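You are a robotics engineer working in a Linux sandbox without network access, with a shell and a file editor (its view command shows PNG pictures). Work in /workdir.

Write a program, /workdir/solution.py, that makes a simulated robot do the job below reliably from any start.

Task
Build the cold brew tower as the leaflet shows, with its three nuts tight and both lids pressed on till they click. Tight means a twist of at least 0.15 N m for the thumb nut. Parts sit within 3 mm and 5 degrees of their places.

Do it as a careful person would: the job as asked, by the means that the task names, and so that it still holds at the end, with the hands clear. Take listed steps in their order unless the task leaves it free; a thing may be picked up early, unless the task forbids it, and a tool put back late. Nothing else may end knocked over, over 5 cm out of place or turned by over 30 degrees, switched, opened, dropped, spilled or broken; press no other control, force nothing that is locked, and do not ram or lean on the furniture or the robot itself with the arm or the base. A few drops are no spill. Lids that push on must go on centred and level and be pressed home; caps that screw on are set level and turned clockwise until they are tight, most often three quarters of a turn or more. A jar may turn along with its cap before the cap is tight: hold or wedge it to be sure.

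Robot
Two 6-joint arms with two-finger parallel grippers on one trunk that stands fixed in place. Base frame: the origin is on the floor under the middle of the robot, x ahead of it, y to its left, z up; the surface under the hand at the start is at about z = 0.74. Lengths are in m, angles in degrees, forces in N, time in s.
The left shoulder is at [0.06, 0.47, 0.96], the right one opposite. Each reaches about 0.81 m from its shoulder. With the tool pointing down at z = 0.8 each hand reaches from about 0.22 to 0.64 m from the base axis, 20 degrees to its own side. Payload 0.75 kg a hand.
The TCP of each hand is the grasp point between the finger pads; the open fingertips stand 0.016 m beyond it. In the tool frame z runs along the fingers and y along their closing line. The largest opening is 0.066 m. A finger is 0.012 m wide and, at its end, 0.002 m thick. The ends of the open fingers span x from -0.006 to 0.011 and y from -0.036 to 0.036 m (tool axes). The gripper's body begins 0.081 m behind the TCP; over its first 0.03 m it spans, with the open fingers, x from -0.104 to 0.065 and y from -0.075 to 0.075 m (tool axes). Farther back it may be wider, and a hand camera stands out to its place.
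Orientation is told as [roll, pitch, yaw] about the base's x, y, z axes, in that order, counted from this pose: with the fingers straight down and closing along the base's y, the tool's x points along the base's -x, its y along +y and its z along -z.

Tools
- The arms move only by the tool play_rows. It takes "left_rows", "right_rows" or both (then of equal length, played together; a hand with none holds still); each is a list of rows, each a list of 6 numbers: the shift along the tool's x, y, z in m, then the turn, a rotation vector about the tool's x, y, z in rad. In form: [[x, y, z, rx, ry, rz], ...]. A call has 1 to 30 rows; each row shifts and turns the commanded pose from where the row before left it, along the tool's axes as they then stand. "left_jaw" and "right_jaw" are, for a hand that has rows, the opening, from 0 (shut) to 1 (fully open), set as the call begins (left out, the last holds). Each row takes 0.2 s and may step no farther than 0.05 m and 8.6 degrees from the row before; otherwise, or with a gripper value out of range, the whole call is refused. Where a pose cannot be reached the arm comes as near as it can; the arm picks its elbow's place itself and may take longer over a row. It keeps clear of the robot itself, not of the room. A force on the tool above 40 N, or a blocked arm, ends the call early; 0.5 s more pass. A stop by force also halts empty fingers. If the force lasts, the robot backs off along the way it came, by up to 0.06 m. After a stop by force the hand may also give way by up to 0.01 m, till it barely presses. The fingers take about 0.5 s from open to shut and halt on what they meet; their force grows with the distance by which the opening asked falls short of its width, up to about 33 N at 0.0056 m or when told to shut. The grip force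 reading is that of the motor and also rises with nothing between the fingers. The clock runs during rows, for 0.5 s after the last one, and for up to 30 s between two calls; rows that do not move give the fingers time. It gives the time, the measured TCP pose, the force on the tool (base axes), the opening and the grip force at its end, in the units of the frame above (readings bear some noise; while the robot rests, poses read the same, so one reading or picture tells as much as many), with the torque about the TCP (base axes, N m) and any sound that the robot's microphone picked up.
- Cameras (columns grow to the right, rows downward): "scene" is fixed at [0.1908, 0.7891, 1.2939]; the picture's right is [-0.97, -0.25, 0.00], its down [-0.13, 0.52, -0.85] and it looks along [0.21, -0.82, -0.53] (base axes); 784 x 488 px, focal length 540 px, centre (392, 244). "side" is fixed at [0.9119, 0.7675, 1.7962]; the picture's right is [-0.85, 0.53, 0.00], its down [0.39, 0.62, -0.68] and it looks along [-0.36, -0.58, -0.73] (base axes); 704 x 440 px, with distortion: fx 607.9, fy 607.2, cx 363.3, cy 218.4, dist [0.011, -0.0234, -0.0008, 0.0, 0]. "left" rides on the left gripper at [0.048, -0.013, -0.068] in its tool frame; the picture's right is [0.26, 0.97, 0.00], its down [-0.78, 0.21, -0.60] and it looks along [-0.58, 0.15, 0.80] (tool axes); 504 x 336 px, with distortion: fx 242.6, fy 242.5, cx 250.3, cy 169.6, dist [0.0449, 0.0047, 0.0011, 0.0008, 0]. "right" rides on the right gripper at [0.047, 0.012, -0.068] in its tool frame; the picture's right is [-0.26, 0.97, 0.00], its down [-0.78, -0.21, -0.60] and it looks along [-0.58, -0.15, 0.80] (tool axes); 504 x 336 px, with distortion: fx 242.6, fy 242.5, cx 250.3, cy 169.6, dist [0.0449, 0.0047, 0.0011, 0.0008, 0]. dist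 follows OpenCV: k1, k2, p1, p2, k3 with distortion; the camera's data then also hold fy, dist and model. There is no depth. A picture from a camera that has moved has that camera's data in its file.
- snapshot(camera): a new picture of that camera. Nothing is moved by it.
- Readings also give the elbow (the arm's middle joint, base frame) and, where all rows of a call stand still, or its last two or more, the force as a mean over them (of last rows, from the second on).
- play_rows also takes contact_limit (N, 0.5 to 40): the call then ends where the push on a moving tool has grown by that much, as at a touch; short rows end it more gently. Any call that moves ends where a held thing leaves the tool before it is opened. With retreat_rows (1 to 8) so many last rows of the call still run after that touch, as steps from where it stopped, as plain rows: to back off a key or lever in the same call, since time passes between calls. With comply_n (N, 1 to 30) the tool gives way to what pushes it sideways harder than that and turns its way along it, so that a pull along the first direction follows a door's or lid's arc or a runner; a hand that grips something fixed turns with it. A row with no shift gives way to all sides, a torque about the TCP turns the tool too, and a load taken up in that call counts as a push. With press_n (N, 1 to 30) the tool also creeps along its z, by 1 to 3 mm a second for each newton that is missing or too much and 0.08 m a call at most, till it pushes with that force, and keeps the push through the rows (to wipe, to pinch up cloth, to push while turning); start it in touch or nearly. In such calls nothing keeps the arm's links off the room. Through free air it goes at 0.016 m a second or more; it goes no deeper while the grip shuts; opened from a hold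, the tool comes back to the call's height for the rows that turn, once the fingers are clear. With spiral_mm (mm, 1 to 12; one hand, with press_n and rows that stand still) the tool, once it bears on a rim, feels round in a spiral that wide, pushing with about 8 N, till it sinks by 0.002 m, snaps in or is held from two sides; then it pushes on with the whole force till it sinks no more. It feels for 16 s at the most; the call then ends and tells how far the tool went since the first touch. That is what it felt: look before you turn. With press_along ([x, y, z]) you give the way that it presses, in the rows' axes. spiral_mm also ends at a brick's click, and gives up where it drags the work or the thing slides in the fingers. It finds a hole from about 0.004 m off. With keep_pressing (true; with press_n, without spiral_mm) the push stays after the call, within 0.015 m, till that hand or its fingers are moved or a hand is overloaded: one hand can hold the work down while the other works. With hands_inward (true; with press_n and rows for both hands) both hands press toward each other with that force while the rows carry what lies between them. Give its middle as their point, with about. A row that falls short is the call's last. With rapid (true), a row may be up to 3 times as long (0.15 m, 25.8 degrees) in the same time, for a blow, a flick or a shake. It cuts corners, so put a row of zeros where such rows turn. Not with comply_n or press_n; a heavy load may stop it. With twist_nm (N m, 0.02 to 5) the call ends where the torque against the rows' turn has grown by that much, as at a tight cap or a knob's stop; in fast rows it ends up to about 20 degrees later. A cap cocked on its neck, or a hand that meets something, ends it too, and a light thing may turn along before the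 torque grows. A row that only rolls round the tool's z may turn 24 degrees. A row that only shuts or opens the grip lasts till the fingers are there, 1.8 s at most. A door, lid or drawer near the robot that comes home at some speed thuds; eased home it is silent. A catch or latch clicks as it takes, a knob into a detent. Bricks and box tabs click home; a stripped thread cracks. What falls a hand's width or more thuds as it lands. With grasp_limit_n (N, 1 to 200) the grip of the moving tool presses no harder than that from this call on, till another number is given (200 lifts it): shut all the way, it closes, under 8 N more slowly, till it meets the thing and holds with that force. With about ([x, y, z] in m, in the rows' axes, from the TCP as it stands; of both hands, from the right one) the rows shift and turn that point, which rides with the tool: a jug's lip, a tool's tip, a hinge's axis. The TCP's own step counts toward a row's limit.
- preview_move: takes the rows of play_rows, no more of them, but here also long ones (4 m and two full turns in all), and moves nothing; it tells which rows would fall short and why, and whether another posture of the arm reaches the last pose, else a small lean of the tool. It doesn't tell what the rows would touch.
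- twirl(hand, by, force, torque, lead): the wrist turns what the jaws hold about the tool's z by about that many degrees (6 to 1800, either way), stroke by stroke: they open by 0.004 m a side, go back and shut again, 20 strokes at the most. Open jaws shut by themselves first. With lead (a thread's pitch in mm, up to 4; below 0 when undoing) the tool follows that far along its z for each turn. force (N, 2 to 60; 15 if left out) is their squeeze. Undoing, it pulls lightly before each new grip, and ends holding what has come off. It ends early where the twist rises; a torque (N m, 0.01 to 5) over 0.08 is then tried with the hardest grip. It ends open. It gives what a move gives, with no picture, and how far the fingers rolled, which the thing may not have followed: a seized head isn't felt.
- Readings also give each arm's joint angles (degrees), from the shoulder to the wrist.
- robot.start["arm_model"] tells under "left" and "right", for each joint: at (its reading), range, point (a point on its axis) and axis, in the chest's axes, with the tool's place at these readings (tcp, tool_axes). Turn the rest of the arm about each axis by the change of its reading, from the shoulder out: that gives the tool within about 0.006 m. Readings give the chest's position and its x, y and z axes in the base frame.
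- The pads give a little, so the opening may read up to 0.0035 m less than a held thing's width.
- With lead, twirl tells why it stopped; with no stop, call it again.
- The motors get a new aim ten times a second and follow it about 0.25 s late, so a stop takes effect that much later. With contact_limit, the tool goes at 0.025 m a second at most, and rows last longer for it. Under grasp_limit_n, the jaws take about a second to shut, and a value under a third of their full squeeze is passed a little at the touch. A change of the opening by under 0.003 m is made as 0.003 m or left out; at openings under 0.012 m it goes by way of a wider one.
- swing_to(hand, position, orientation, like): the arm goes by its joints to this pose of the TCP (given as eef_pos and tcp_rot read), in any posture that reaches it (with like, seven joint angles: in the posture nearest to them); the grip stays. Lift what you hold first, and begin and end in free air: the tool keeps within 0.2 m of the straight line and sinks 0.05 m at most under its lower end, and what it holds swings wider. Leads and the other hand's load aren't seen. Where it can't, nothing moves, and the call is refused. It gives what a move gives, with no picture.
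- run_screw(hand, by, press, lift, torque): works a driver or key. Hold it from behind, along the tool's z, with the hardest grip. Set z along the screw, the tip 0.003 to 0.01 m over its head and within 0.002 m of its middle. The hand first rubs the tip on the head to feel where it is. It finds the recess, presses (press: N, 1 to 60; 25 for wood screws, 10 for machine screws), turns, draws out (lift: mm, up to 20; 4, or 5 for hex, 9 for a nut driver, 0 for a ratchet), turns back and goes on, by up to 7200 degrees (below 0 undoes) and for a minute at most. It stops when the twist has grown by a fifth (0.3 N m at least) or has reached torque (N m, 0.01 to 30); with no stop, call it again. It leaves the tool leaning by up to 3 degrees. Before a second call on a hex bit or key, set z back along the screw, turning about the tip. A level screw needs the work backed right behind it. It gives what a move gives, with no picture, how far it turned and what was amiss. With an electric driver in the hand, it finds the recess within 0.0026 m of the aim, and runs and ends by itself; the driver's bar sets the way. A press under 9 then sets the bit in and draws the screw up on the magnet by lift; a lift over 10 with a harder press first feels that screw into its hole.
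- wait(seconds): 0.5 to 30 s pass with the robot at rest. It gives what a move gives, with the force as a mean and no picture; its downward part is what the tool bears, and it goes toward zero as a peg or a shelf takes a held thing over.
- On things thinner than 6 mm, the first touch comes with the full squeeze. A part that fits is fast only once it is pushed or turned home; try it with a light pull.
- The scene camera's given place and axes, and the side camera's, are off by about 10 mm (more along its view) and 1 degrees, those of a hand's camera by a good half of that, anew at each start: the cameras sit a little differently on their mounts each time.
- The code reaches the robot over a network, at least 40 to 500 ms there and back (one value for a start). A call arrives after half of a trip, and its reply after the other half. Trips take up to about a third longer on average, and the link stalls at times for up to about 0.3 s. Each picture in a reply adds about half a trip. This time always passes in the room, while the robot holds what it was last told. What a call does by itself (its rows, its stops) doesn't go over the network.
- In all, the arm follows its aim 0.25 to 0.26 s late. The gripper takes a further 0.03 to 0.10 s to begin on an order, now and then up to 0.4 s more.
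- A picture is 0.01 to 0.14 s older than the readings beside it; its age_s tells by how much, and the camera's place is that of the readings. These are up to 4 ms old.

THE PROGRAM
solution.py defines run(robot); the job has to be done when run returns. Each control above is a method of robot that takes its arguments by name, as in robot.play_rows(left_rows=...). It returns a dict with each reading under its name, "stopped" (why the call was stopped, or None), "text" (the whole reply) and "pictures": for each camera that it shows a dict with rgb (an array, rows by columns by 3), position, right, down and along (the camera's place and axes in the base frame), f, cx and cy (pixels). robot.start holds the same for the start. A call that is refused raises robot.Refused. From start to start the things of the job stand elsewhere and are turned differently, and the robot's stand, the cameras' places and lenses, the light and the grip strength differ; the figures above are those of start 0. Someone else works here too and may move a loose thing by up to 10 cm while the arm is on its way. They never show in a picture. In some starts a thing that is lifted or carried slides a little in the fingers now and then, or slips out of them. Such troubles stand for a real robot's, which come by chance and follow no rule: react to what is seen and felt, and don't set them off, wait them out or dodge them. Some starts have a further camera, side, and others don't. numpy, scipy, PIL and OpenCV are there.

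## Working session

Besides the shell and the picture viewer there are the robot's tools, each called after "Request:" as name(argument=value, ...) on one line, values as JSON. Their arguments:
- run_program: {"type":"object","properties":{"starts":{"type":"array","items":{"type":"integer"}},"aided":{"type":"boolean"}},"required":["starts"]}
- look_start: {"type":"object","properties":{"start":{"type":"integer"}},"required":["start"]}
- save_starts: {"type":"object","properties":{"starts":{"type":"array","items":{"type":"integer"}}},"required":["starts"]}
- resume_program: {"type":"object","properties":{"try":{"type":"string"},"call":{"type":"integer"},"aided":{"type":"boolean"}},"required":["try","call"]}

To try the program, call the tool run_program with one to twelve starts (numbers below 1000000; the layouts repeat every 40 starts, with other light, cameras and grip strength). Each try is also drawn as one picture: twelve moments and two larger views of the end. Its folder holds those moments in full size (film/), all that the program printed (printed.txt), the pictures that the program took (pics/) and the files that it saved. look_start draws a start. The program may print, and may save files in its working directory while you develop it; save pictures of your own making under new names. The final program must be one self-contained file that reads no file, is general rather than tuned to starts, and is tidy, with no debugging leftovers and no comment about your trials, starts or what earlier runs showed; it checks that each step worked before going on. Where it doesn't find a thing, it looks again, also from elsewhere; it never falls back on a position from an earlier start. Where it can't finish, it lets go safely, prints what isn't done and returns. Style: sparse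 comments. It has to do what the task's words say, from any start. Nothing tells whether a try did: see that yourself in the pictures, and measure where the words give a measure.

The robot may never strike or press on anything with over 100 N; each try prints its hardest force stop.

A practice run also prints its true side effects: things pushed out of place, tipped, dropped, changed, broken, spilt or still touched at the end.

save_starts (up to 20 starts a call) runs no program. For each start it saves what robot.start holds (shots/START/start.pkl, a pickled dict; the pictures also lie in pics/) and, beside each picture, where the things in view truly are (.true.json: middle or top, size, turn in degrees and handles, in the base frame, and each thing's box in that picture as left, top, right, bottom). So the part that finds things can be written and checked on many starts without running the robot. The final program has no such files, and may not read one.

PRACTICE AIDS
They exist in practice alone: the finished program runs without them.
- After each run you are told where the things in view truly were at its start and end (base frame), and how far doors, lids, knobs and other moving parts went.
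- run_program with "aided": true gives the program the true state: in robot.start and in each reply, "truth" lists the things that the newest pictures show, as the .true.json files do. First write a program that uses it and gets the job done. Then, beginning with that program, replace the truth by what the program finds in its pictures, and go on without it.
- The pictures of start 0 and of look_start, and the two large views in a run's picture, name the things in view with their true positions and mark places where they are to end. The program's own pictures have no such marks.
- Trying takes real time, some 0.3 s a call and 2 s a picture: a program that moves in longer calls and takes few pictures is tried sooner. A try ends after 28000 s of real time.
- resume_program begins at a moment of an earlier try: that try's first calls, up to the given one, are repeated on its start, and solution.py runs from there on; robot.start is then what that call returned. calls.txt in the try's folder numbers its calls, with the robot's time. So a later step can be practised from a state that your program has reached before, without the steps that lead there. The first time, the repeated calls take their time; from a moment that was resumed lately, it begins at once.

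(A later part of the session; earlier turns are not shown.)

View /workdir/pics/m.png

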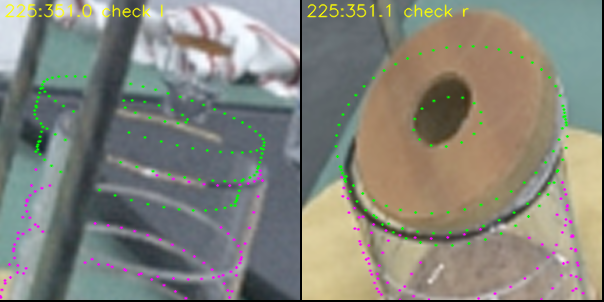

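View /workdir/runs/036_start225/film.png

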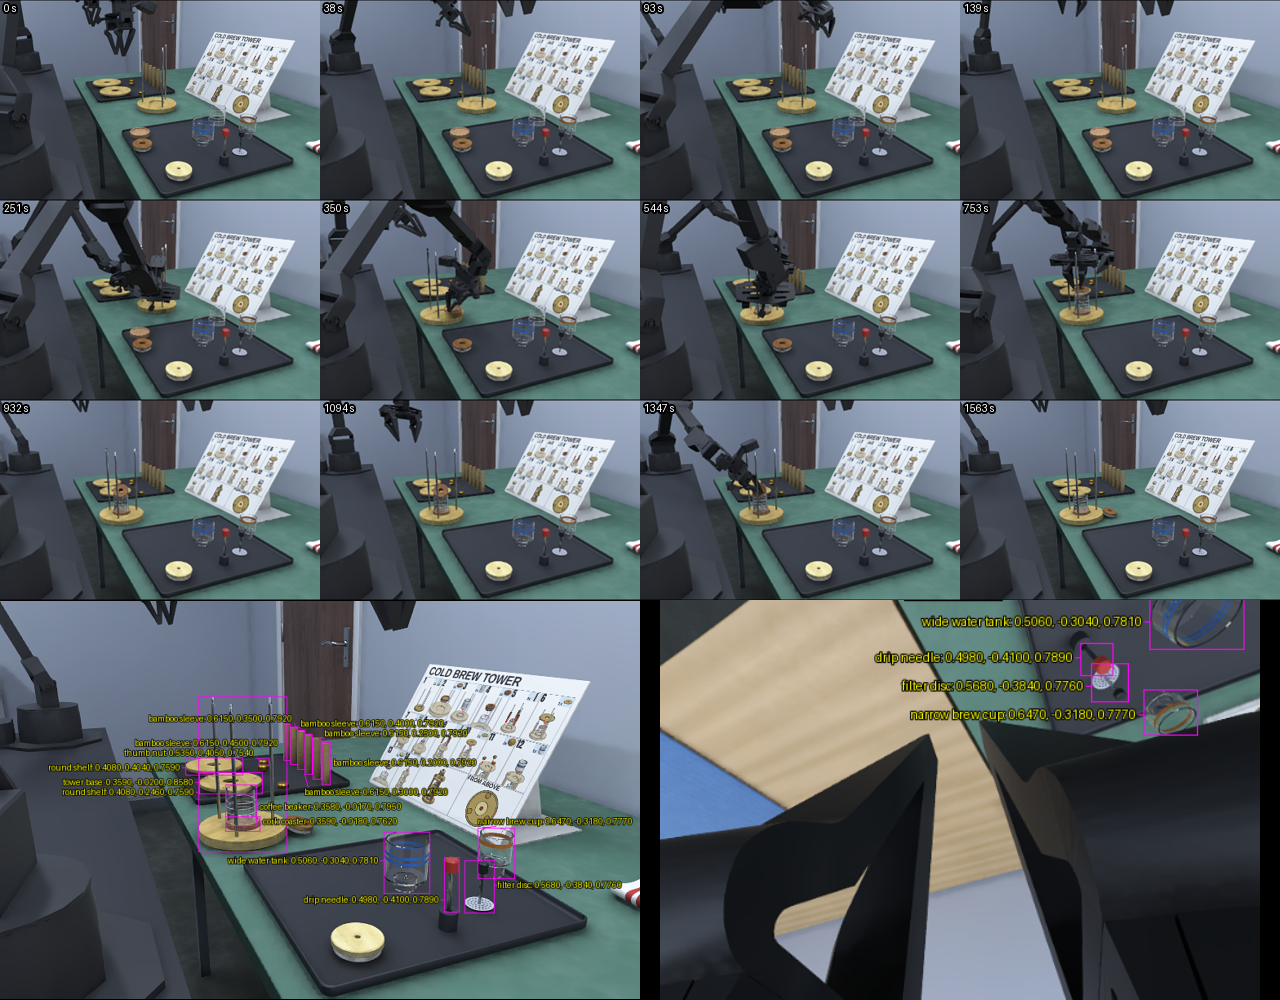

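```bash
cd /workdir/dev; OMP_NUM_THREADS=1 python3 ks.py 36:225:288:gauge 36:225:326:gauge 36:225:341:gauge cols=3 size=380; awk '/===== brown lid/{f=1} f' ../runs/036_start233/say.txt | cut -c1-230 | head -60
```

```text
[273 582 750] ===== brown lid
[280 603 769] inspect brown lid 1.07 [-0.67  0.45  1.  ] [ 336.36 -304.32  744.35]
[280 603 784] plan brown lid right 0.65 (0.0155, 12, 0.018, array([ 34.,  25., 118., -11.,  47., 145.]))
[285 623 797] last look 0.96 0.97 [ 0.   -0.04 -0.15]
[290 630 801] reach [1.97 0.99 1.04] [-2.2 -1.7  0.3]
[291 632 802] reach [-0.18  0.23  0.49] [-0.7  0.8  1.3]
[292 633 804] grip 17.8 [-1.04 -0.46 -0.03]
[294 636 808] in hand 1 [1.05] 1.09 [123.] pad [-0.79 -1.17 -2.08] foot [-0.72 -0.85 -2.09] [-0.05  1.08 -0.23] 17.8 arms [0. 0. 0.]
[294 636 808] bring 0.55 [[60.0, 26.0, 62.0, -0.0, 79.0, 1.0], [60.0, 34.0, 82.0, -0.0, 51.0, 2.0]]
[296 644 818] viewpoints 64 doubt 0.186 best 0.181
[303 659 839] in hand 7 [0.67 0.52 0.63 0.49 0.46 0.49 0.49] 0.6 [115.  91. 102.] pad [ 0.05  0.02 -0.29] foot [-0.48 -0.58  0.03] [ 0.92 -1.46 -0.83] 17.8 arms [ 1.14 -1.22 -2.77]
[303 659 840] gauge 193/336 7/71 242/447 [0.28 0.77 0.5 ] tower [-1.71  4.08 -0.87] [-0.01  0.   -0.12] local [-0.1   0.07 -0.01] foot [-0.06 -0.03 -0.02]
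[305 667 849] viewpoints 58 doubt 0.116 best 0.116
[315 689 878] in hand 7 [0.82 0.68 0.69 0.61 0.57 0.4  0.64] 0.68 [131.  80. 148.] pad [-0.08  0.14 -0.18] foot [ 0.27  0.15 -0.44] [-1.04  0.8  -0.54] 17.8 arms [ 1.47 -1.89 -1.3 ]
[315 689 880] gauge 251/355 214/587 585/1021 [0.28 0.64 0.7 ] tower [-0.65  0.57  1.25] [ 0.01  0.04 -0.11] local [-0.33 -0.12  0.14] foot [ 0.07 -0.04 -0.07]
[315 689 880] off [-1.91 -2.46 13.96] 1.7 0.48
[318 696 886] probed [ 0.08 -0.36 12.38] [ 1.47  1.44 -2.26] [ 0.5 -0.5  7.6]
[327 715 917] in hand 3 [0.85 0.62 0.81] 0.76 [122. 160.  98.] pad [-0.04 -0.04  0.09] foot [-0.13  0.19  0.19] [ 0.29  0.84 -0.44] 17.8 arms [-1.16 -0.56 -1.59]
[327 715 917] gauge 243/341 197/546 579/978 [0.26 0.74 0.65] tower [ 2.86 -2.43 -0.17] [0.02 0.05 0.01] local [-0.11  0.21 -0.14] foot [-0.02  0.04  0.09]
[327 715 917] in? [ 5.64 -1.48  0.96]
[337 737 947] in hand 7 [0.79 0.57 0.71 0.51 0.42 0.52 0.48] 0.66 [113. 105. 129.] pad [-0.09  0.34  0.4 ] foot [ 0.42  0.05 -0.03] [-1.65  0.13 -0.35] 17.8 arms [-2.75  3.72 -0.55]
[337 737 947] gauge 222/353 207/603 670/978 [0.5  0.75 0.72] tower [ 0.17 -5.25  0.79] [ 0.05  0.02 -0.04] local [-0.23  1.05 -0.29] foot [-0.23 -0.28 -0.21]
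[337 737 947] off [-1.75  9.2  22.95] 0.7 0.47
[344 749 960] probed [-0.39  0.63 12.46] [-0.03  1.47 -2.56] [-1.5 -1.7  6.3]
[353 768 994] in hand 7 [0.7  0.7  0.78 0.69 0.49 0.52 0.65] 0.79 [127. 123.  93.] pad [ 0.12 -0.21  0.1 ] foot [-0.01  0.36  0.3 ] [ 0.71  1.4  -0.16] 17.8 arms [-4.05  0.69 -1.74]
[353 768 996] gauge 265/353 166/478 671/996 [0.42 0.72 0.79] tower [ 3.21  1.29 -1.31] [ 0.03  0.05 -0.  ] local [-0.47 -0.68 -0.29] foot [-0.04  0.03  0.07]
[353 768 996] in? [ 4.63 -6.39  1.83]
[363 791 1030] in hand 7 [0.79 0.55 0.74 0.56 0.43 0.45 0.44] 0.77 [119.  97. 125.] pad [0.08 0.23 0.15] foot [ 0.3   0.02 -0.04] [-0.8  -0.02 -0.33] 17.8 arms [-3.81  1.   -1.73]
[363 791 1031] gauge 236/330 236/601 638/964 [0.58 0.69 0.67] tower [-0.81  0.32  0.74] [-0.01  0.03  0.2 ] local [-2.08 -0.18 -0.55] foot [-0.14 -0.08 -0.05]
[363 791 1031] off [ 0.55  2.19 25.52] 0.6 0.41
[369 802 1044] probed [-0.25  0.34 12.09] [-0.44  0.04 -8.45] [0.9 1.  1.9]
[378 820 1080] in hand 7 [0.68 0.69 0.66 0.64 0.44 0.42 0.64] 0.64 [110. 124.  96.] pad [ 0.58  1.24 -2.24] foot [-0.14 -1.44 -2.17] [ 0.09 -7.15  0.48] 17.8 arms [-2.71  1.3   0.44]
[378 820 1080] gauge 198/332 207/457 650/974 [0.59 0.77 0.64] tower [1.22 0.68 1.13] [ 0.02 -0.01 -0.34] local [-2.8  -0.8   0.28] foot [-0.4  -0.13 -0.25]
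[378 820 1080] in? [  2.38 -12.72   7.46]
[379 826 1087] lower -2 [ 0.47 -0.07  1.27] [-4.1 -5.9  0.1]
[386 840 1105] ODD play_rows {'heard': 'thud'}
[388 842 1108] tower 0.83 [0.83 0.84] [528. 525.] [2.4 0.6 0.5] [-0.05 -0.13  0.13] 0.44 arms [-1.25 -0.5   0.6 ]
[388 842 1108] CHECK brown lid 0.17 [-2.48 -4.46 -2.05] [-1.24 -0.41]
[393 855 1120] tower 0.81 [0.83 0.84 0.85 0.72] [528. 521. 523. 522.] [0.67 0.04 0.21] [-0.04 -0.1   0.02] 0.35 arms [-0.59 -0.33  1.04]
[393 855 1120] CHECK brown lid 0.11 [-0.08 -1.57  0.76] [-1.37 -1.4 ]
[393 855 1133] hangs 0.17 [ 1.42 -0.56  7.83] 24.353816780769918 [0.17 0.17 0.17 0.16 0.16 0.15 0.15 0.14]
[393 855 1133] TROUBLE Trouble("the brown lid isn't in its place")
[402 894 1156] tower 0.74 [0.74 0.73] [483. 516.] [ 0.15  1.83 -0.33] [-0.03 -0.    0.19] 0.36 arms [-0.46  2.79 -0.71]
[402 894 1157] tower 0.74 [0.74 0.73] [483. 516.] [ 0.   -0.   -0.19] [-0.02 -0.    0.01] 0.36 arms [-0.47  2.79 -0.88]
[402 894 1158] tower 0.74 [0.74 0.73] [483. 516.] [ 0.   -0.01 -0.11] [-0.02 -0.   -0.  ] 0.37 arms [-0.47  2.78 -0.96]
[406 904 1166] tower 0.74 [0.75 0.73] [563. 598.] [-1.18  0.13 -0.37] [ 0.03  0.04 -0.1 ] 0.39 arms [-1.52  1.19  0.18]
[406 904 1166] CHECK brown lid 0.14 [-1.56 -0.46  3.06] [-0.99 -1.24]
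[417 928 1190] tower 0.74 [0.74 0.73 0.79 0.68] [567. 599. 640. 455.] [-0.28 -0.05 -0.21] [ 0.02  0.02 -0.03] 0.41 arms [-1.79  1.55 -0.22]
[417 928 1190] CHECK brown lid 0.16 [-0.07  1.9  -1.01] [-2.15 -2.68]
[417 928 1203] hangs 0.16 [1.95 0.55 8.45] 22.51264252806993 [0.16 0.16 0.16 0.15 0.15 0.15 0.15 0.15]
[434 977 1237] guesses [(np.float64(0.54), 'brown lid', [265.0, -70.0, 752.0], 0, 0), (np.float64(0.22), 'brown lid', [256.0, -53.0, 754.0], 0, 0), (np.float64(0.09), 'brown lid', [265.0, -132.0, 750.0], 0, 0), (np.float64(0.08), 
[434 977 1245] stock 0.16 doubt ['brown lid'] wanted ['brown lid'] found []
[452 1020 1275] guesses [(np.float64(0.54), 'brown lid', [266.0, -70.0, 754.0], 0, 0), (np.float64(0.26), 'brown lid', [257.0, -53.0, 754.0], 0, 0), (np.float64(0.1), 'brown lid', [211.0, -227.0, 752.0], 0, 0), (np.float64(0.09), 
[452 1020 1287] stock 0.25 doubt ['brown lid'] wanted ['brown lid'] found []
[486 1092 1346] guesses [(np.float64(0.54), 'brown lid', [266.0, -70.0, 754.0], 0, 0), (np.float64(0.2), 'brown lid', [687.0, -588.0, 754.0], 0, 0), (np.float64(0.17), 'brown lid', [650.0, 306.0, 751.0], 0, 0), (np.float64(0.14), 
[486 1092 1446] guesses [(np.float64(0.48), 'cup', [640.0, -281.0, 773.0], 0, 0), (np.float64(0.46), 'cup', [663.0, -11.0, 757.0], 97, 4), (np.float64(0.43), 'cup', [663.0, -11.0, 757.0], 97, 4), (np.float64(0.37), 'cup', [658.0, 
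[486 1092 1485] stock 2.0 doubt ['brown lid', 'cup'] wanted ['brown lid', 'cup'] found []
[486 1092 1485] TROUBLE Trouble('the brown lid is nowhere to be seen')
[492 1140 1515] tower 0.74 [0.73 0.75] [478. 522.] [ 2.33 -0.75  0.5 ] [ 0.   -0.06  0.01] 0.35 arms [-0.15  2.09 -1.04]
[492 1140 1515] tower 0.74 [0.73 0.75] [478. 522.] [0.01 0.01 0.31] [-0.   -0.04  0.  ] 0.31 arms [-0.14  2.09 -0.79]
```

View /workdir/pics/m.png

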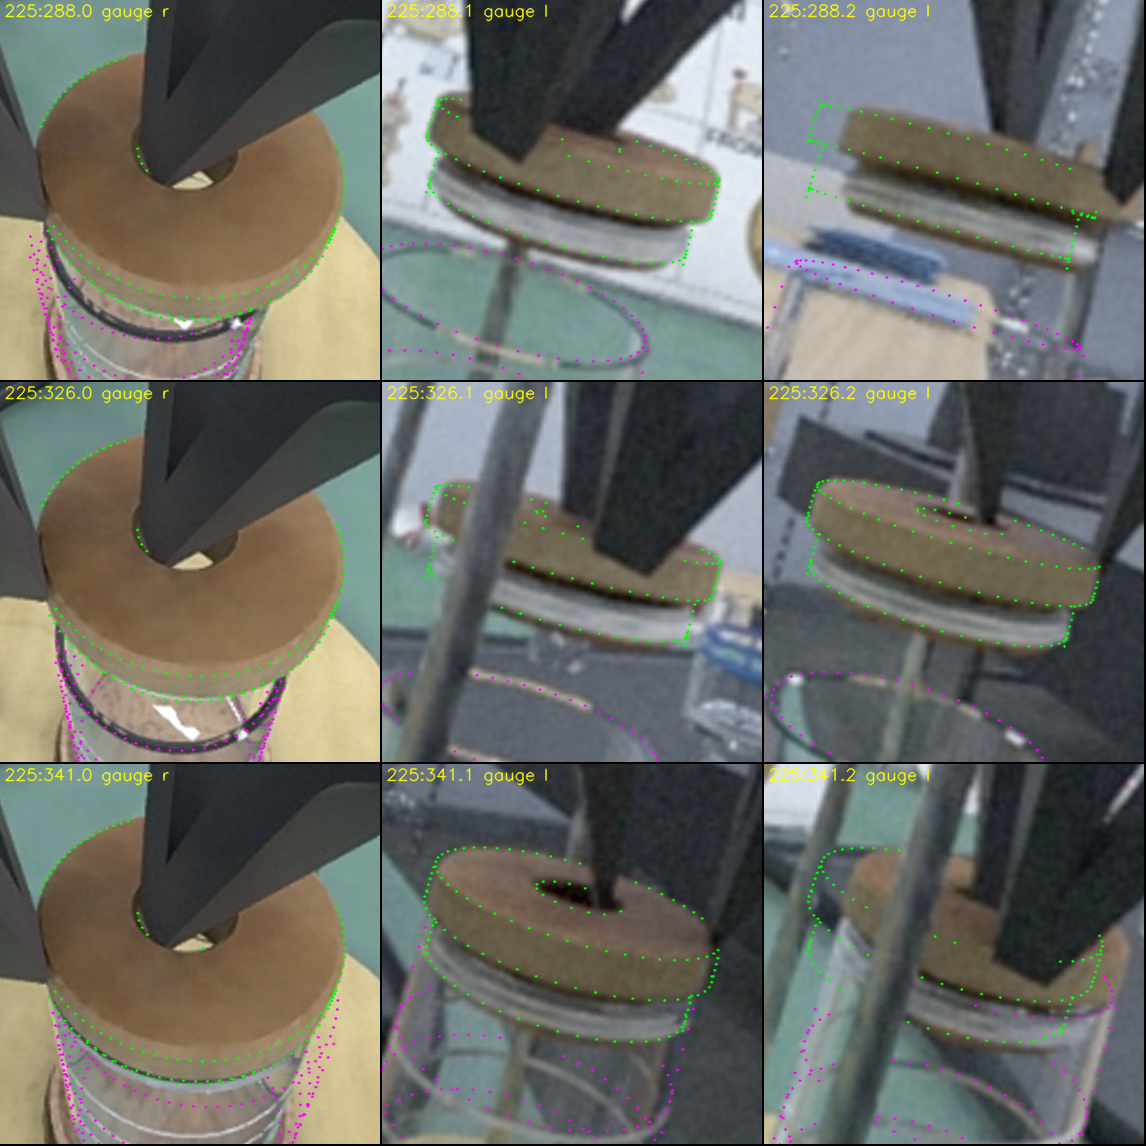

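```bash
cd /workdir; cat src/f_fit.py; cat dev/kv.py; ls dev
```

```text
# ---------------------------------------------------------------- fitting shapes to pictures

def behind_rings(eye, points, rings, slack):
    """Which points the rings, grown by slack, hide from an eye; all in the rings' frame."""
    ray = (points - eye)[:, None]
    start = eye[:2] - rings[:, :2]
    inner, outer, low, high = (rings[:, 2:] + np.array([-1, 1, -1, 1]) * slack).T
    rise = np.where(np.abs(ray[..., 2]) < 1e-9, 1e-9, ray[..., 2])
    first, last = np.clip(np.sort([(low - eye[2]) / rise, (high - eye[2]) / rise], 0), 0, 1)
    flat = ray[..., :2]
    nearest = np.clip(-(flat * start).sum(-1) / ((flat * flat).sum(-1) + 1e-12), first, last)
    at_first, at_last, at_nearest = (norm(start + t[..., None] * flat) for t in (first, last, nearest))
    return ((last > first) & (at_nearest < outer) & ((np.maximum(at_first, at_last) > inner) | (rings[:, 2] == 0))).any(1)


def behind_hands(view, points):
    hidden = np.zeros(len(points), bool)
    for arm in (view.arm, view.arm.partner):
        back = inverse(view.tools[arm.hand] @ frame(None, arm.fingers))
        eye, ends = carry(back, view.eye), carry(back, points)
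        for planes in hand_planes(arm.hand, round(view.widths[arm.hand] / MM))[:2 if arm is view.arm else None]:
            outside = planes[:, :3] @ eye + planes[:, 3] - 0.7 * MM
            closing = (ends - eye) @ planes[:, :3].T
            t = -outside / np.where(np.abs(closing) < 1e-12, 1e-12, closing)
            hidden |= np.where(closing < 0, t, 0).max(1) < np.minimum(np.where(closing >= 0, t, 1).min(1), 1)
    return hidden


def in_sight(view, points, things, own=None):
    pixels = view.project(points)
    seen = ((pixels > 4) & (pixels < np.array(view.rgb.shape[1::-1]) - 5)).all(1) & ~behind_hands(view, points)
    for thing in things:
        if not thing.shape.glass and seen.any():
            back = inverse(thing.seen_in(view))
            seen[seen] = ~behind_rings(carry(back, view.eye), carry(back, points[seen]), thing.shape.opaque,
                                       -0.25 * MM if thing is own else 0.3 * MM)
    return seen


def outline(thing, view, things):
    """Points of a thing's edges that a view shows, and the edges' directions, in the thing's frame."""
    pose, points, along = thing.seen_in(view), [np.zeros((0, 3))], [np.zeros((0, 3))]
    eye = carry(inverse(pose), view.eye)
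    for x, y, radius, z in thing.shape.rims:
        step = 4 * norm(eye - [x, y, z]) / view.focal[0]
        angles = np.linspace(0, 2 * np.pi, int(np.clip(2 * np.pi * radius / step, 12, 120)), endpoint=False)
        out = np.column_stack([np.cos(angles), np.sin(angles), 0 * angles])
        points.append([x, y, z] + radius * out)
        along.append(np.cross(UP, out))
    for x, y, radius, low, high in thing.shape.walls:
        away = eye[:2] - [x, y]
        if norm(away) > 1.2 * radius:
            step = 4 * norm(eye - [x, y, (low + high) / 2]) ** 2 / norm(away) / view.focal[0]
            levels = spaced(low + MM, high - MM, min(step, max((high - low) / 8, MM)))[:, None] * UP
            for side in (-1, 1):
                points.append([x, y, 0] + radius * heading(bearing(away) + side * np.arccos(radius / norm(away))) + levels)
                along.append(0 * levels + UP)
    points, along = np.vstack(points), np.vstack(along)
    seen = in_sight(view, carry(pose, points), {thing, *things} - thing.covers, thing)
    return points[seen], along[seen]


def edge_points(thing, view, things):
    """For each edge point: its pixel, the edge's direction, a step across it, and the steps per twist of the thing."""
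    points, along = outline(thing, view, things)
    pose = thing.seen_in(view)
    nudges = [along] + [0 * points + axis for axis in np.eye(3)]
    pixels = view.project(carry(pose, points))
    tangent, *shifts = (view.project(carry(pose, points + 1e-5 * nudge)) - pixels for nudge in nudges)
    tangent = unit(tangent)
    normal = tangent[:, ::-1] * [1, -1]
    grain = np.maximum(0.14 / norm(carry(pose, points) - view.eye), 1)[:, None]
    slope = np.column_stack([(shift * normal).sum(1) for shift in shifts]) / 1e-5 / grain
    return pixels, tangent, grain * normal, np.hstack([slope, np.cross(points, slope)])


def edge_profiles(thing, view, things, reach):
    """For each edge point: the contrast across the edge, every half step, and the steps per twist of the thing."""
    pixels, tangent, across, slopes = edge_points(thing, view, things)
    if not len(pixels):
        return np.zeros((0, 4 * reach + 1)), slopes
    line = pixels[:, None] + across[:, None] * np.arange(-reach - 6, reach + 6.1, 0.5)[:, None]
    colours = sum(view.sample(view.tones, line + k * tangent[:, None], cv2.INTER_CUBIC) for k in (-1.3, 0, 1.3)) / 3
    change = (ndimage.gaussian_filter1d(colours, 1.1, axis=1, order=1) ** 2).sum(2)
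    contrast = 2 * np.sqrt(ndimage.gaussian_filter1d(change, 2.2 if thing.shape.glass else 0.6, axis=1))
    contrast = contrast / (contrast + 12)
    contrast = contrast - 0.7 * ndimage.gaussian_filter1d(contrast, 7, axis=1)
    if thing.name in YELLOW:
        logs = np.log(np.maximum(colours, 0) + 5) / GAMMA - np.log(view.arm.white)
        yellow = ndimage.maximum_filter1d(ndimage.gaussian_filter1d(logs[..., 1] - logs[..., 2], 1.1, axis=1), 11, axis=1)
        contrast = contrast * np.clip((yellow / YELLOW[thing.name] - 0.35) / 0.3, 0.1, 1)
    return contrast[:, 12:-12], slopes


def read_off(profiles, shifts):
    index = np.clip(np.rint(2 * shifts).astype(int) + profiles.shape[1] // 2, 0, profiles.shape[1] - 1)
    return profiles[np.arange(len(profiles)), index]


def best_step(profiles, slopes, used):
    """Searches steps of about unit size, ever more narrowly, for the one that puts most edges on contrast."""
    rng, size = np.random.default_rng(0), len(used)
    guesses = np.vstack([np.zeros(size), rng.normal(size=(1500, size))])
    stride = np.linalg.cholesky(np.linalg.inv(slopes.T @ slopes / len(slopes) + np.eye(size)))
    for blur in (1.6, 1.0, 0.6, 0.4):
        soft = ndimage.gaussian_filter1d(profiles, 2 * blur, axis=1)
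        soft[:, [0, -1]] = soft.mean()
        scores = read_off(soft, guesses @ slopes.T).mean(1) - 0.0015 * norm(guesses + used) ** 2
        best = guesses[np.argsort(-scores)[:30]]
        guesses = np.vstack([best, (best + rng.normal(size=(25, 30, size)) @ stride.T * blur * 0.6).reshape(-1, size)])
    return best[0]


def nearest_peaks(profiles):
    """Offset in pixels and height of the contrast's peak that best explains each edge point."""
    offsets = (np.arange(profiles.shape[1]) - profiles.shape[1] // 2) / 2
    before, here, after = profiles[:, :-2], profiles[:, 1:-1], profiles[:, 2:]
    heights = np.where((here > before) & (here >= after), np.maximum(here, 0), 0)
    pick = np.arange(len(here)), (heights * np.exp(-0.5 * (offsets[1:-1] / 1.3) ** 2)).argmax(1)
    bend = np.minimum(before[pick] + after[pick] - 2 * here[pick], -1e-6)
    return offsets[1:-1][pick[1]] + np.clip((before[pick] - after[pick]) / (4 * bend), -0.3, 0.3), heights[pick]


def remember(members):
    """A function that brings things and views back to where they are now."""
    states = [(member, dict(vars(member))) for member in members]
    return lambda: [vars(member).update(state) for member, state in states]


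class Play:
    """How far things or views may be off together: twists in the axes of an anchor.

    spread holds their standard deviations, or is a matrix whose columns are such twists."""

    def __init__(self, anchor, spread, members=None):
        self.anchor, self.members = anchor, [anchor] if members is None else members
        self.spread, self.used = np.diag(spread) if np.ndim(spread) == 1 else spread, np.zeros(6)

    def effect(self, part, view):
        """The twist of a part, as a view has it, for each unit of a step."""
        t = inverse(part.seen_in(view)) @ self.anchor.seen_in(view)
        sign = (part in self.members) - (view in self.members and part.holder is not view.arm)
        return sign * np.block([[t[:3, :3], skew(t[:3, 3]) @ t[:3, :3]], [np.zeros((3, 3)), t[:3, :3]]]) @ self.spread

    def move(self, step):
        seat, twist, self.used = self.anchor.seat, self.spread @ step, self.used + step
        for member in self.members:
            if isinstance(member, View):
                member.move(twisted(self.anchor.seen_in(member), twist) @ inverse(self.anchor.seen_in(member)))
            else:
                member.seat = twisted(seat, twist) @ inverse(seat) @ member.seat


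def edges(plays, parts, views, things, reach):
    """Profiles of the parts' edge points, their slopes for the plays' steps, and the part and view of each."""
    profiles, slopes, owners = [], [], []
    for (i, part), (k, view) in itertools.product(enumerate(parts), enumerate(views)):
        profile, slope = edge_profiles(part, view, things, reach)
        profiles.append(profile)
        slopes.append(np.hstack([slope @ play.effect(part, view) for play in plays]))
        owners.append(np.tile([i, k], (len(slope), 1)))
    return np.vstack(profiles), np.vstack(slopes), tuple(np.vstack(owners).T)


def advance(plays, step):
    for play, own in zip(plays, step.reshape(-1, 6)):
        play.move(own)


def seek(plays, parts, views, things, scales=(1.0, 0.35)):
    """Uses the plays to bring the parts' edges roughly onto the pictures' contrasts."""
    for scale in scales if views else ():
        slopes = edges(plays, parts, views, things, 1)[1]
        if len(slopes) >= 10:
            reach = int(np.clip(3 * scale * np.percentile(norm(slopes), 90), 3, 45))
            profiles, slopes, _ = edges(plays, parts, views, things, reach)
            advance(plays, scale * best_step(profiles, scale * slopes, scale * np.concatenate([play.used for play in plays])))


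def refine(plays, parts, views, things, worth=1.0):
    """Brings edges onto the contrasts next to them; gives, by part and view, how many were found and how many sought."""
    found, sought = np.zeros((2, len(parts), len(views)))
    for slack in (0.9, 0.6, 0.5):
        profiles, slopes, owners = edges(plays, parts, views, things, 3) if views else ([], [], [])
        if len(slopes) < 10:
            return found, sought
        offsets, heights = nearest_peaks(profiles)
        trust = np.broadcast_to(worth, len(parts))[owners[0]] * np.minimum(heights / 0.2, 1) ** 2
        used, step = np.concatenate([play.used for play in plays]), np.zeros(6 * len(plays))
        for _ in range(5):
            weights = trust / (1 + ((offsets - slopes @ step) / slack) ** 2) ** 2
            step = np.linalg.solve(slopes.T * weights @ slopes + np.eye(len(step)), slopes.T @ (weights * offsets) - used)
        advance(plays, step)
    np.add.at(found, owners, (heights > 0.09) & (np.abs(offsets - slopes @ step) < 0.9))
    np.add.at(sought, owners, 1)
    return found, sought


def fit(thing, views, things, spread):
    """Moves a thing, about as far as spread allows, onto its edges; gives the share of them found, and how many."""
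    plays = [Play(thing, spread)]
    seek(plays, [thing], views, things)
    found, sought = refine(plays, [thing], views, things)
    return found.sum() / max(sought.sum(), 1), found.sum()
# kv.py RUN [start] idx...   : shows KEEP entries with overlays
from lib import *
class KV(View):
    def __init__(s, b, hand, png, pose, tools, widths):
        arm = dict(zip(SHOULDER, b.arms))[hand]; p = arm.lens
        s.arm, s.rgb = arm, cv2.imdecode(png, 1)
        s.focal = np.array([p["f"], p.get("fy", p["f"])]); s.centre = np.array([p["cx"], p["cy"]]); s.bend = np.asarray(p.get("dist", np.zeros(5)), float)
        s.pose, s.eye, s.tools, s.widths = pose, pose[:3, 3], tools, widths; s.first = pose, tools
    def locate(s): s.pose, s.tools = s.first; s.eye = s.pose[:3, 3]
def rd(n, s=None): return glob.glob(f'/workdir/runs/{int(n):03d}_start{"*" if s is None else s}')[0]
def anyb(d):
    c = sorted(glob.glob(d + '/cp_*.pkl')) + glob.glob(d + '/last.pkl') + [f'/workdir/dev/b{d.split("start")[-1]}.pkl']
    return pickle.load(open(c[0], 'rb'))
def entry(b, e):
    line, tag, vs, ts, os_ = e[:5]; arms = dict(zip(SHOULDER, b.arms))
    def mk(name, seat, holder, shape=None):
        t = Thing(name, seat, shape); t.holder = holder and arms[holder]; return t
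    return [KV(b, *v) for v in vs], [mk(*t) for t in ts], [mk(*t) for t in os_]
if __name__ == '__main__':
    a = sys.argv[1].split(':'); d = rd(*a); b = anyb(d); K = pickle.load(open(d + '/keep.pkl', 'rb'))
    if len(sys.argv) == 2:
        print(' | '.join(f'{i} {e[1]} {e[3][0][0]} L{e[0]}' for i, e in enumerate(K))); sys.exit()
    opts = dict(x.split('=') for x in sys.argv[2:] if '=' in x); ims = []; labs = []
    for x in sys.argv[2:]:
        if '=' in x: continue
        i, *j = x.split('.'); V, T, O = entry(b, K[int(i)])
        for k, v in enumerate(V):
            if j and str(k) not in j[0]: continue
            ims.append(upright(v) if 'full' in opts else overlay(v, [] if 'bare' in opts else T, T[0], size=int(opts.get('size', 300)), zoom=float(opts['zoom']) if 'zoom' in opts else None, others=T + O))
            labs.append(f'{i}.{k} {K[int(i)][1]} {v.arm.hand[0]}')
    mont(ims, int(opts.get('cols', min(len(ims), 2 if 'full' in opts else 4))), '/workdir/pics/m.png', labs)
a1.py
a2.py
a3.py
a4.py
a5.py
a6.py
a7.py
b1.pkl
b11.pkl
b14.pkl
b17.pkl
b20.pkl
b26.pkl
b3.pkl
b31.pkl
b5.pkl
b7.pkl
base.py
c1.pkl
c1.py
c2.py
c3.py
c4.py
c5.py
cal0.py
chk1.py
co.py
co2.py
co3.py
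d0.py
d1.py
d2.py
d3.py
d4.py
design.py
drop.py
dry.py
e.py
e1.py
e2.py
ed.py
ed1.py
ed10.py
ed11.py
ed12.py
ed13.py
ed14.py
ed15.py
ed2.py
ed3.py
ed4.py
ed5.py
ed6.py
ed7.py
ed8.py
ed9.py
ex2.py
ex3.py
ex4.py
fake0.py
fake1.py
fake2.py
fake3.py
fake4.py
fake5.py
final.sh
fr1.py
fr2.py
full.py
fx.py
fy.py
g1.py
g2.py
g3.py
g4.sh
ga.pkl
ga.py
gb.py
gf.py
h1.py
h2.py
h3.py
h4.py
h5.py
h6.py
harness.py
hz.py
kin.py
ks.py
kv.py
l0.py
l1.py
l10.py
l2.py
l3.py
l4.py
l5.py
l6.py
l7.py
l8.py
l9.py
lg.sh
lib.py
lint.py
m1.py
m10.py
m2.py
m3.py
m4.py
m5.py
m6.py
m7.py
m8.py
m9.py
mem.sh
mk.sh
mont.py
mt.py
n1.py
n2.py
n3.py
noscrew.py
p1.py
p2.py
pl.py
plot.py
pre.py
prep.py
q.py
r1.py
r2.py
rg.py
rt.py
s1.py
s2.py
s3.py
s4.py
seq.py
sfm0.py
sfm1.py
sfm2.py
sfm2_005_start0.pkl
sfm3.py
sfm3_005_start0.pkl
sfm4.py
sfm4_005_start0.pkl
sfm5.py
sh.py
sl.py
slips.py
t.py
t_cal.py
tm.py
tq.py
tr.py
tw.py
v1.py
v2.py
v3.py
v4.py
v5.py
v6.py
v7.py
w1.py
wq.py
wr.py
wv.py
x1.py
x2.py
x3.py
x4.py
x5.py
x6.py
y1.py
y2.py
y3.py
y4.py
yw.py
```

```bash
cd /workdir; cat src/c_arm.py; cat src/h_bench.py
```

```text
# ---------------------------------------------------------------- arms

SINGULAR = 7 * DEG
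STIFFNESS = np.array([3.3, 3.3, 3.0, 1.95, 1.95, 1.0]) / DEG


def from_reading(position, angles):
    return frame(Rotation.from_euler("xyz", angles, degrees=True).as_matrix() @ DOWN, position)


def lag(hand, q):
    """How far gravity carries each joint past its order, and how far friction holds it back."""
    load = gravity_torque(hand, q)
    sag = load * [0, 0.143, 0.15, 1.3, 0.5, 0] + [0, 0.25, 0, 0, 0, 0]
    band = np.abs(load) * [0, 0.0925, 0, 0, 0, 0] + [0.24, 0.05, 0.48, 0.1, 0.15, 0.5]
    return sag * DEG, band * DEG


class Arm:
    """One arm, moved in terms of its true joint angles."""

    def __init__(self, robot, hand):
        self.robot, self.hand = robot, hand
        self.partner = self.load = self.grip = self.aimed = self.way_out = None
        self.offset, self.push, self.bias = np.zeros((3, 6))
        self.fingers, self.white = np.zeros(3), np.ones(3)
        self.in_step, self.ahead, self.snags = False, [], []
        self.heard = ""
        self.read(robot.start)
        self.lens = robot.start["pictures"][hand]
        self.mount = self.nominal_mount = inverse(self.pose) @ camera_pose(self.lens)

    @property
    def q(self):
        return self.reading + self.offset

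    @property
    def pose(self):
        return forward(self.hand, self.q)

    @property
    def twist(self):
        return -self.torque @ self.pose[:3, 2]

    def body(self, fine, width=None, load=True):
        *arm, hand = link_points(self.hand, round((self.width if width is None else width) / MM), fine)
        held = [carry(self.load.seat, self.load.shape.skin)] if load and self.load else []
        return [*arm, np.vstack([hand + self.fingers, *held])]

    def read(self, reply):
        q = np.radians(np.delete(reply[self.hand + "_joint angles"], 2)) * SENSE[self.hand]
        told, model = from_reading(reply[self.hand + "_eef_pos"], reply[self.hand + "_tcp_rot"]), forward(self.hand, q)
        miss = np.r_[told[:3, 3] - model[:3, 3], to_rotvec(told[:3, :3] @ model[:3, :3].T)]
        weight = np.repeat([10.0, 1.0], 3)
        j = jacobian(self.hand, q) * weight[:, None]
        self.reading = q + np.linalg.solve(j.T @ j + np.eye(6), j.T @ (miss * weight))
        self.width = reply[self.hand + "_grip_width"]
        self.force, self.torque = (np.array(reply[f"{self.hand}_wrist_{kind}"]) for kind in ("force", "torque"))

    def take(self, reply, both=False):
        self.read(reply)
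        self.partner.read(reply)
        self.heard += str(reply.get("heard") or "")
        amiss = reply.get("stopped") or next((key for key in reply if "out of reach" in key), None)
        for arm in (self, self.partner)[:1 + both] if amiss else ():
            arm.aimed = forward(arm.hand, arm.reading - lag(arm.hand, arm.q)[0])
            arm.in_step, arm.push = False, np.zeros(6)
        for arm in (self, self.partner):
            if arm.load and (arm.width < max(arm.grip.width - 7 * MM, 0.7 * MM) or arm is self and "left the tool" in str(amiss)):
                say('DROPPED', arm.load.name, arm.load.place * 1000, arm.width, amiss)  #D
                amiss = f"the {arm.load.name} has slipped from the fingers"
                arm.load.astray = True
                arm.unload(frame(None, [*arm.load.place[:2], TABLE]))
        if amiss:
            raise Halted(str(amiss))

    def unload(self, pose):
        self.load.holder, self.load.seat, self.load = None, pose, None

    def orders(self, path):
        """Orders that bring the joints along a path in spite of sag and friction."""
        sag, band = lag(self.hand, path)
        at, orders = self.q, []
        for q, down, drag in zip(path, sag, band):
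            moving = np.abs(q - at) > 0.045 * DEG
            self.push = np.where(moving, np.sign(q - at) * drag, self.push)
            at = np.where(moving, q, at)
            orders.append(at - self.offset - down + self.push + self.bias)
        return np.array(orders)

    def swing(self, q):
        order = self.orders(np.array([q]))[0]
        pose = forward(self.hand, order)
        angles = Rotation.from_matrix(pose[:3, :3] @ DOWN.T).as_euler("xyz", degrees=True)
        like = np.insert(np.degrees(order) * SENSE[self.hand], 2, 0)
        try:
            reply = self.robot.swing_to(hand=self.hand, position=pose[:3, 3].tolist(), orientation=angles.tolist(),
                                        like=like.tolist())
        except self.robot.Refused as refusal:
            raise NoWay(refusal)
        self.aimed, self.in_step = pose, True
        self.take(reply)

    def rows(self, orders):
        """Orders as rows, which the robot takes to four decimals."""
        rows = []
        for goal in forward(self.hand, orders):
            distance, angle = apart(self.aimed, goal)
            for pose in blend(self.aimed, goal, 1 + int(max(distance / 0.048, angle / (8.4 * DEG)))):
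                step = inverse(self.aimed) @ pose
                rows.append(np.r_[step[:3, 3], to_rotvec(step[:3, :3])].round(4))
                self.aimed = twisted(self.aimed, rows[-1])
        return np.array(rows)

    def send(self, orders, partners=None, rest=2, **options):
        """Plays orders, perhaps with the other arm's, and then rests for some rows."""
        rows = {arm.hand + "_rows": arm.rows(own) for arm, own in ((self, orders), (self.partner, partners)) if own is not None}
        count = max(map(len, rows.values())) + rest
        for part in np.array_split(np.arange(count), 1 + (count - 1) // 30):
            chunks = {key: np.pad(own, ((0, count), (0, 0)))[part].tolist() for key, own in rows.items()}
            self.take(self.robot.play_rows(**chunks, **options), len(rows) > 1)

    def follow(self, path, speed=0.18, **options):
        """Goes through a dense path of joint angles, easing in and out."""
        path = np.vstack([self.q, path])
        poses = forward(self.hand, path)
        distance, angle = apart(poses[:-1], poses[1:])
        effort = np.maximum(np.maximum(distance, 0.27 * angle), 0.2 * np.abs(np.diff(path, axis=0)).max(1))
        rows = np.r_[0, np.cumsum(effort / (0.2 * speed) + 1e-9)]
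        count = int(rows[-1] + (2.5 if speed > 0.05 else 1))
        pace = np.minimum(np.minimum(np.arange(count) + 1, count - np.arange(count)), 3 if speed > 0.05 else 1)
        marks = np.cumsum(pace) / pace.sum() * rows[-1]
        self.send(self.orders(np.column_stack([np.interp(marks, rows, angles) for angles in path.T])), **options)

    def go(self, goal, speed=0.18):
        """Straight in the joints; the stretch where the wrist is straight is left to swing_to."""
        self.bias = np.zeros(6)
        if not self.in_step:
            with contextlib.suppress(NoWay):
                self.swing(self.q)
        start = self.q
        if start[4] * goal[4] < 0 or min(abs(start[4]), abs(goal[4])) < SINGULAR:
            line = np.linspace(start, goal, 100)
            inside = np.flatnonzero(np.abs(line[:, 4]) < SINGULAR)
            if inside[0] > 10:
                self.follow(line[:inside[0]], speed)
            if inside[-1] > 85:
                return self.swing(goal)
            self.swing(line[inside[-1]])
        self.follow(np.linspace(self.q, goal, 30), speed)

    def line(self, goal, speed=0.08, **options):
        """The tool goes straight to a pose."""
        distance, angle = apart(self.pose, goal)
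        path = trace(self.hand, blend(self.pose, goal, 1 + int(max(distance / 0.005, angle / (2 * DEG)))), self.q)
        if path is None or leeway(path) < -2 * DEG:
            raise Trouble(f"out of the {self.hand} arm's reach")
        self.follow(path, speed, **options)

    def settle(self, goal, within, tries, points=(0, 0, 0)):
        """Small moves till some points that ride with the tool are where the goal has them."""
        q = joints(self.hand, goal, self.q)
        if q is None:
            raise Trouble(f"out of the {self.hand} arm's reach")
        for _ in range(tries):
            if norm((carry(self.pose, points) - carry(goal, points)) * [1, 1, 0.4]).max() < within:
                return
            self.push = np.zeros(6)
            self.send(self.orders(np.array([q])), rest=1)
            self.bias = np.clip(self.bias + 0.3 * (q - self.q), -0.4 * DEG, 0.4 * DEG)

    def bear(self, pose, point, force):
        """Gives each joint the lead with which a point of the tool, held up at this pose, pushes straight down."""
        q = joints(self.hand, pose, self.q)
        lead = jacobian(self.hand, q, carry(pose, point))[:3].T @ (-force * UP) / STIFFNESS
        self.send(np.array([q - self.offset - lag(self.hand, q)[0] + lead]))

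    def jaws(self, width, force=200.0):
        jaw = float(np.clip(width / FULLY_OPEN, 0, 1))
        self.take(self.robot.play_rows(**{self.hand + "_rows": [[0.0] * 6], self.hand + "_jaw": jaw},
                                       grasp_limit_n=force))

    def open_wide(self):
        if self.width < 0.06 and not self.load:
            self.jaws(FULLY_OPEN)

    def wait(self, seconds):
        self.take(self.robot.wait(seconds=seconds))

    def look(self):
        picture = self.robot.snapshot(camera=self.hand)["pictures"][self.hand]
        reading = joints(self.hand, camera_pose(picture) @ inverse(self.nominal_mount), self.reading)
        if reading is not None and np.abs(reading - self.reading).max() < 4 * DEG:
            self.reading = reading
        return View(self, picture)

    def glimpse(self, q):
        """The view that the camera would have at these joint angles."""
        view = View(self, self.lens)
        view.readings[self.hand] = q - self.offset
        view.locate()
        return view


# ---------------------------------------------------------------- the bench

LEAFLET_AHEAD = np.array([0.79, -0.08, 0.87]), unit(np.array([0.87, 0, -0.5]))
KIT = collections.Counter(list(SHAPES) + 5 * ["sleeve"] + ["shelf", "nut", "nut"])
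FLOORS = {"base": 0.02, "shelf": 0.008}
UNSEEN = [(0.48, -0.02, 0, 0.27, 0, 0.985), (0.7, 0, 0, 0.75, 0, 0.85)]


class Bench:
    """The arms, what is known of the things before them, and ways of looking."""

    def __init__(self, robot):
        self.arms = self.left, self.right = [Arm(robot, hand) for hand in SHOULDER]
        self.left.partner, self.right.partner = self.right, self.left
        self.leaflet, self.unseen = LEAFLET_AHEAD, UNSEEN
        self.things, self.built = [], []
        self.rng = np.random.default_rng(0)

    def space(self, arm, without=(), **options):
        rings = [ring for thing in self.things if not thing.holder and thing not in without for ring in thing.rings()]
        return Space(arm, self.unseen + rings, self.leaflet, **options)

    def known(self):
        return [thing for thing in self.things if not thing.astray]

    def travel(self, arm, q, speed=0.18):
        if q is None:
            raise Trouble(f"out of the {arm.hand} arm's reach")
        for corner in self.space(arm).route(arm.q, q)[1:]:
            arm.go(corner, speed)

    def park(self, arm):
        if np.abs(arm.q - PARKED[arm.hand]).max() > 3 * DEG:
            self.travel(arm, PARKED[arm.hand])

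    def make_room(self, arm, path):
        """Keeps a path free for an arm; tells whether the other had to leave for it."""
        body, other, arm.ahead = arm.body(True), self.space(arm).other, []
        crowded = min(other.query(np.vstack(posed(arm.hand, q, body)))[0].min() for q in path) < 0.008
        if crowded:
            say('making room')  #D
            self.park(arm.partner)
        arm.ahead = path
        return crowded

    def wake(self):
        for arm in self.arms:
            arm.swing(arm.q - [0, max(0.02, (1.06 - arm.pose[2, 3]) / 0.45), 0, 0, 0, 0])
        for arm in self.arms:
            self.park(arm)

    def calibrate(self):
        views = []
        for attempt in range(3):
            for arm in self.arms:
                for q in telling_poses(arm, self.space(arm), self.leaflet[0], 7 if attempt else 12, self.rng):
                    self.travel(arm, q)
                    views.append(arm.look())
                self.park(arm)
            try:
                self.leaflet = calibrate(self.arms, views, self.leaflet)
                break
            except Trouble:
                if attempt == 2:
                    raise
        for arm in self.arms:
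            own = [view for view in views if view.arm is arm]
            arm.white, arm.fingers = white_of(own), finger_offset(own)

    def survey(self, spots, count, earlier=()):
        """Pictures, from as many sides as may be, of places on the table."""
        known = [thing for thing in self.known() if thing.shape.height > 0.08]

        def gain(view):
            rays = view.eye - spots
            return np.minimum(in_sight(view, spots, known) * np.maximum(rays[:, 2], 0) ** 0.5 / norm(rays) ** 2.5 / 12, 1)

        pool = []
        for arm in self.arms:
            space = self.space(arm, other=False)
            for spot, (swing, slant, distance) in zip(self.rng.choice(spots, 30 * count), self.rng.uniform(
                    [-45, 5, 0.2], [45, 55, 0.45], (30 * count, 3))):
                azimuth = bearing(spot - SHOULDER[arm.hand]) + swing * DEG
                q = joints(arm.hand, sighting(arm, spot, azimuth, slant * DEG, distance, low=5 * DEG))
                if q is not None and leeway(q) > 4 * DEG and q[4] > 12 * DEG and space.clearance(q, False) > 0.03:
                    pool.append((arm, q, gain(arm.glimpse(q))))
        covered, chosen, views = sum(map(gain, earlier), np.zeros(len(spots))), [], list(earlier)
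        while pool and len(chosen) < count:
            arm, q, more = pool.pop(int(np.argmin([np.exp(-covered - more).sum() for _, _, more in pool])))
            covered += more
            chosen.append((arm, q))
            pool = [entry for entry in pool if entry[0] is not arm or np.abs(entry[1] - q).max() > 12 * DEG]
        for arm in self.arms:
            tour = [q for owner, q in chosen if owner is arm]
            if tour:
                self.park(arm.partner)
            while tour:
                self.travel(arm, tour.pop(int(np.argmin([np.abs(q - arm.q).max() for q in tour]))))
                views.append(arm.look())
        return views

    def take_stock(self, centre, reach, count, earlier=()):
        """Looks over the table round a point, for parts that have left their places and for those that are missing."""
        spots = np.array(list(itertools.product(np.arange(0.25, 0.8, 0.04), np.arange(-0.74, 0.66, 0.04), (0.76, 0.82))))
        beside = np.abs(spots[:, 1] - self.leaflet[0][1]) > 0.2
        spots = spots[(((spots - self.leaflet[0]) @ self.leaflet[1] < 0) | beside) & (norm(spots[:, :2] - centre[:2]) < reach)]
        views = self.survey(spots, count, earlier)
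        doubtful = [thing for thing in self.things if thing.astray]
        sure = self.known()
        doubtful += [thing for thing in sure if thing not in self.built and norm(thing.place[:2] - centre[:2]) < reach
                     and likeness(Thing(thing.name, thing.seat), views, set(sure) - {thing}) < 0.5]
        sure = [thing for thing in sure if thing not in doubtful]
        found, table = [], (spots.min(0)[:2] - 0.04, spots.max(0)[:2] + 0.04)

        def wanted():
            return list((KIT - collections.Counter(thing.name for thing in sure + found)).elements())

        found += find(wanted(), views, sure, *table, fallen=bool(doubtful))
        for board in self.built if doubtful else ():
            if board.name in FLOORS:
                level = board.place[2] + FLOORS[board.name]
                found += find(wanted(), views, [thing for thing in sure if abs(thing.place[2] - level) < 0.006],
                              board.place[:2] - 0.08, board.place[:2] + 0.08, level)
        for level in TRAY + np.array([0, -10, 10] if doubtful else [4, -7]) * MM:
            found += find([name for name in wanted() if not SHAPES[name].glass], views, sure + found, *table, level, bool(doubtful))
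        say('stock', reach, 'doubt', [t.name for t in doubtful], 'wanted', wanted() if sure else '', 'found', [(t.name, (t.place * 1000).round().tolist()) for t in found] if sure else len(found))  #D
        keep('stock', views[len(earlier):], found or self.things[:1], self); dump_stock(self, views, spots)  #D
        for new in found:
            old = min((thing for thing in doubtful if thing.name == new.name),
                      key=lambda thing: norm(thing.place - new.place), default=None)
            if old:
                doubtful.remove(old)
                old.seat, old.astray = new.seat, False
            else:
                self.things.append(new)
        return views

    def search(self, thing):
        """Finds a part that isn't where it was: first near that place, then all over the table."""
        thing.astray, views = True, []
        for reach, count in ((0.16, 7), (0.25, 8), (2.0, 16)):
            views = self.take_stock(thing.place, reach, count, views)
            if not thing.astray:
                return
        raise Trouble(f"the {thing.name} is nowhere to be seen")

    def missing(self):
        return KIT - collections.Counter(thing.name for thing in self.things)

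    def prepare(self):
        """Finds the arms' errors, the parts and the bare mat."""
        views = []
        for count in (18, 10, 10, 10):
            if self.missing():
                views = self.take_stock(self.leaflet[0], 2.0, count, views)
                self.built = [thing for thing in self.things if thing.name == "base"]
                self.unseen = UNSEEN[len(self.built):]
        if not self.built:
            raise Trouble("the base is nowhere to be seen")
        self.unseen = []
        self.map_mat(views)

    def map_mat(self, views):
        """For points on the table: how far the bare mat reaches round them."""
        base = self.built[0]
        grid = np.dstack(np.meshgrid(np.arange(0.18, 0.7, 0.005), np.arange(-0.4, 0.35, 0.005), [base.place[2]]))
        points = grid.reshape(-1, 3)
        colours = np.ma.median(np.ma.masked_invalid(colours_at(points, views, self.things)), 0)
        distance = norm(points - base.place)
        mat = np.ma.median(colours[(distance > 0.08) & (distance < 0.1)], 0)
        unlike = (norm(np.ma.filled((colours - mat) * [0.25, 1, 1], 0)) > 0.15) & (distance > 0.08)
        unlike = ndimage.binary_opening(unlike.reshape(grid.shape[:2]), np.ones((3, 3)))
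        self.mat = points, ndimage.distance_transform_edt(np.pad(~unlike, 1))[1:-1, 1:-1].ravel() * 0.005

    def room_at(self, points, without):
        """How far points on the table are from all that stands about."""
        rings = [ring for thing in self.things if thing not in without and not thing.holder for ring in thing.rings()]
        return gap_to_rings(points, np.array(rings) * [1, 1, 0, 1, 0, 1] - [0, 0, 1, 0, 0, 0])

    def free_spots(self, radius, without):
        points, bare = self.mat
        points = points[bare > radius]
        return points[self.room_at(points, without) > radius]
```

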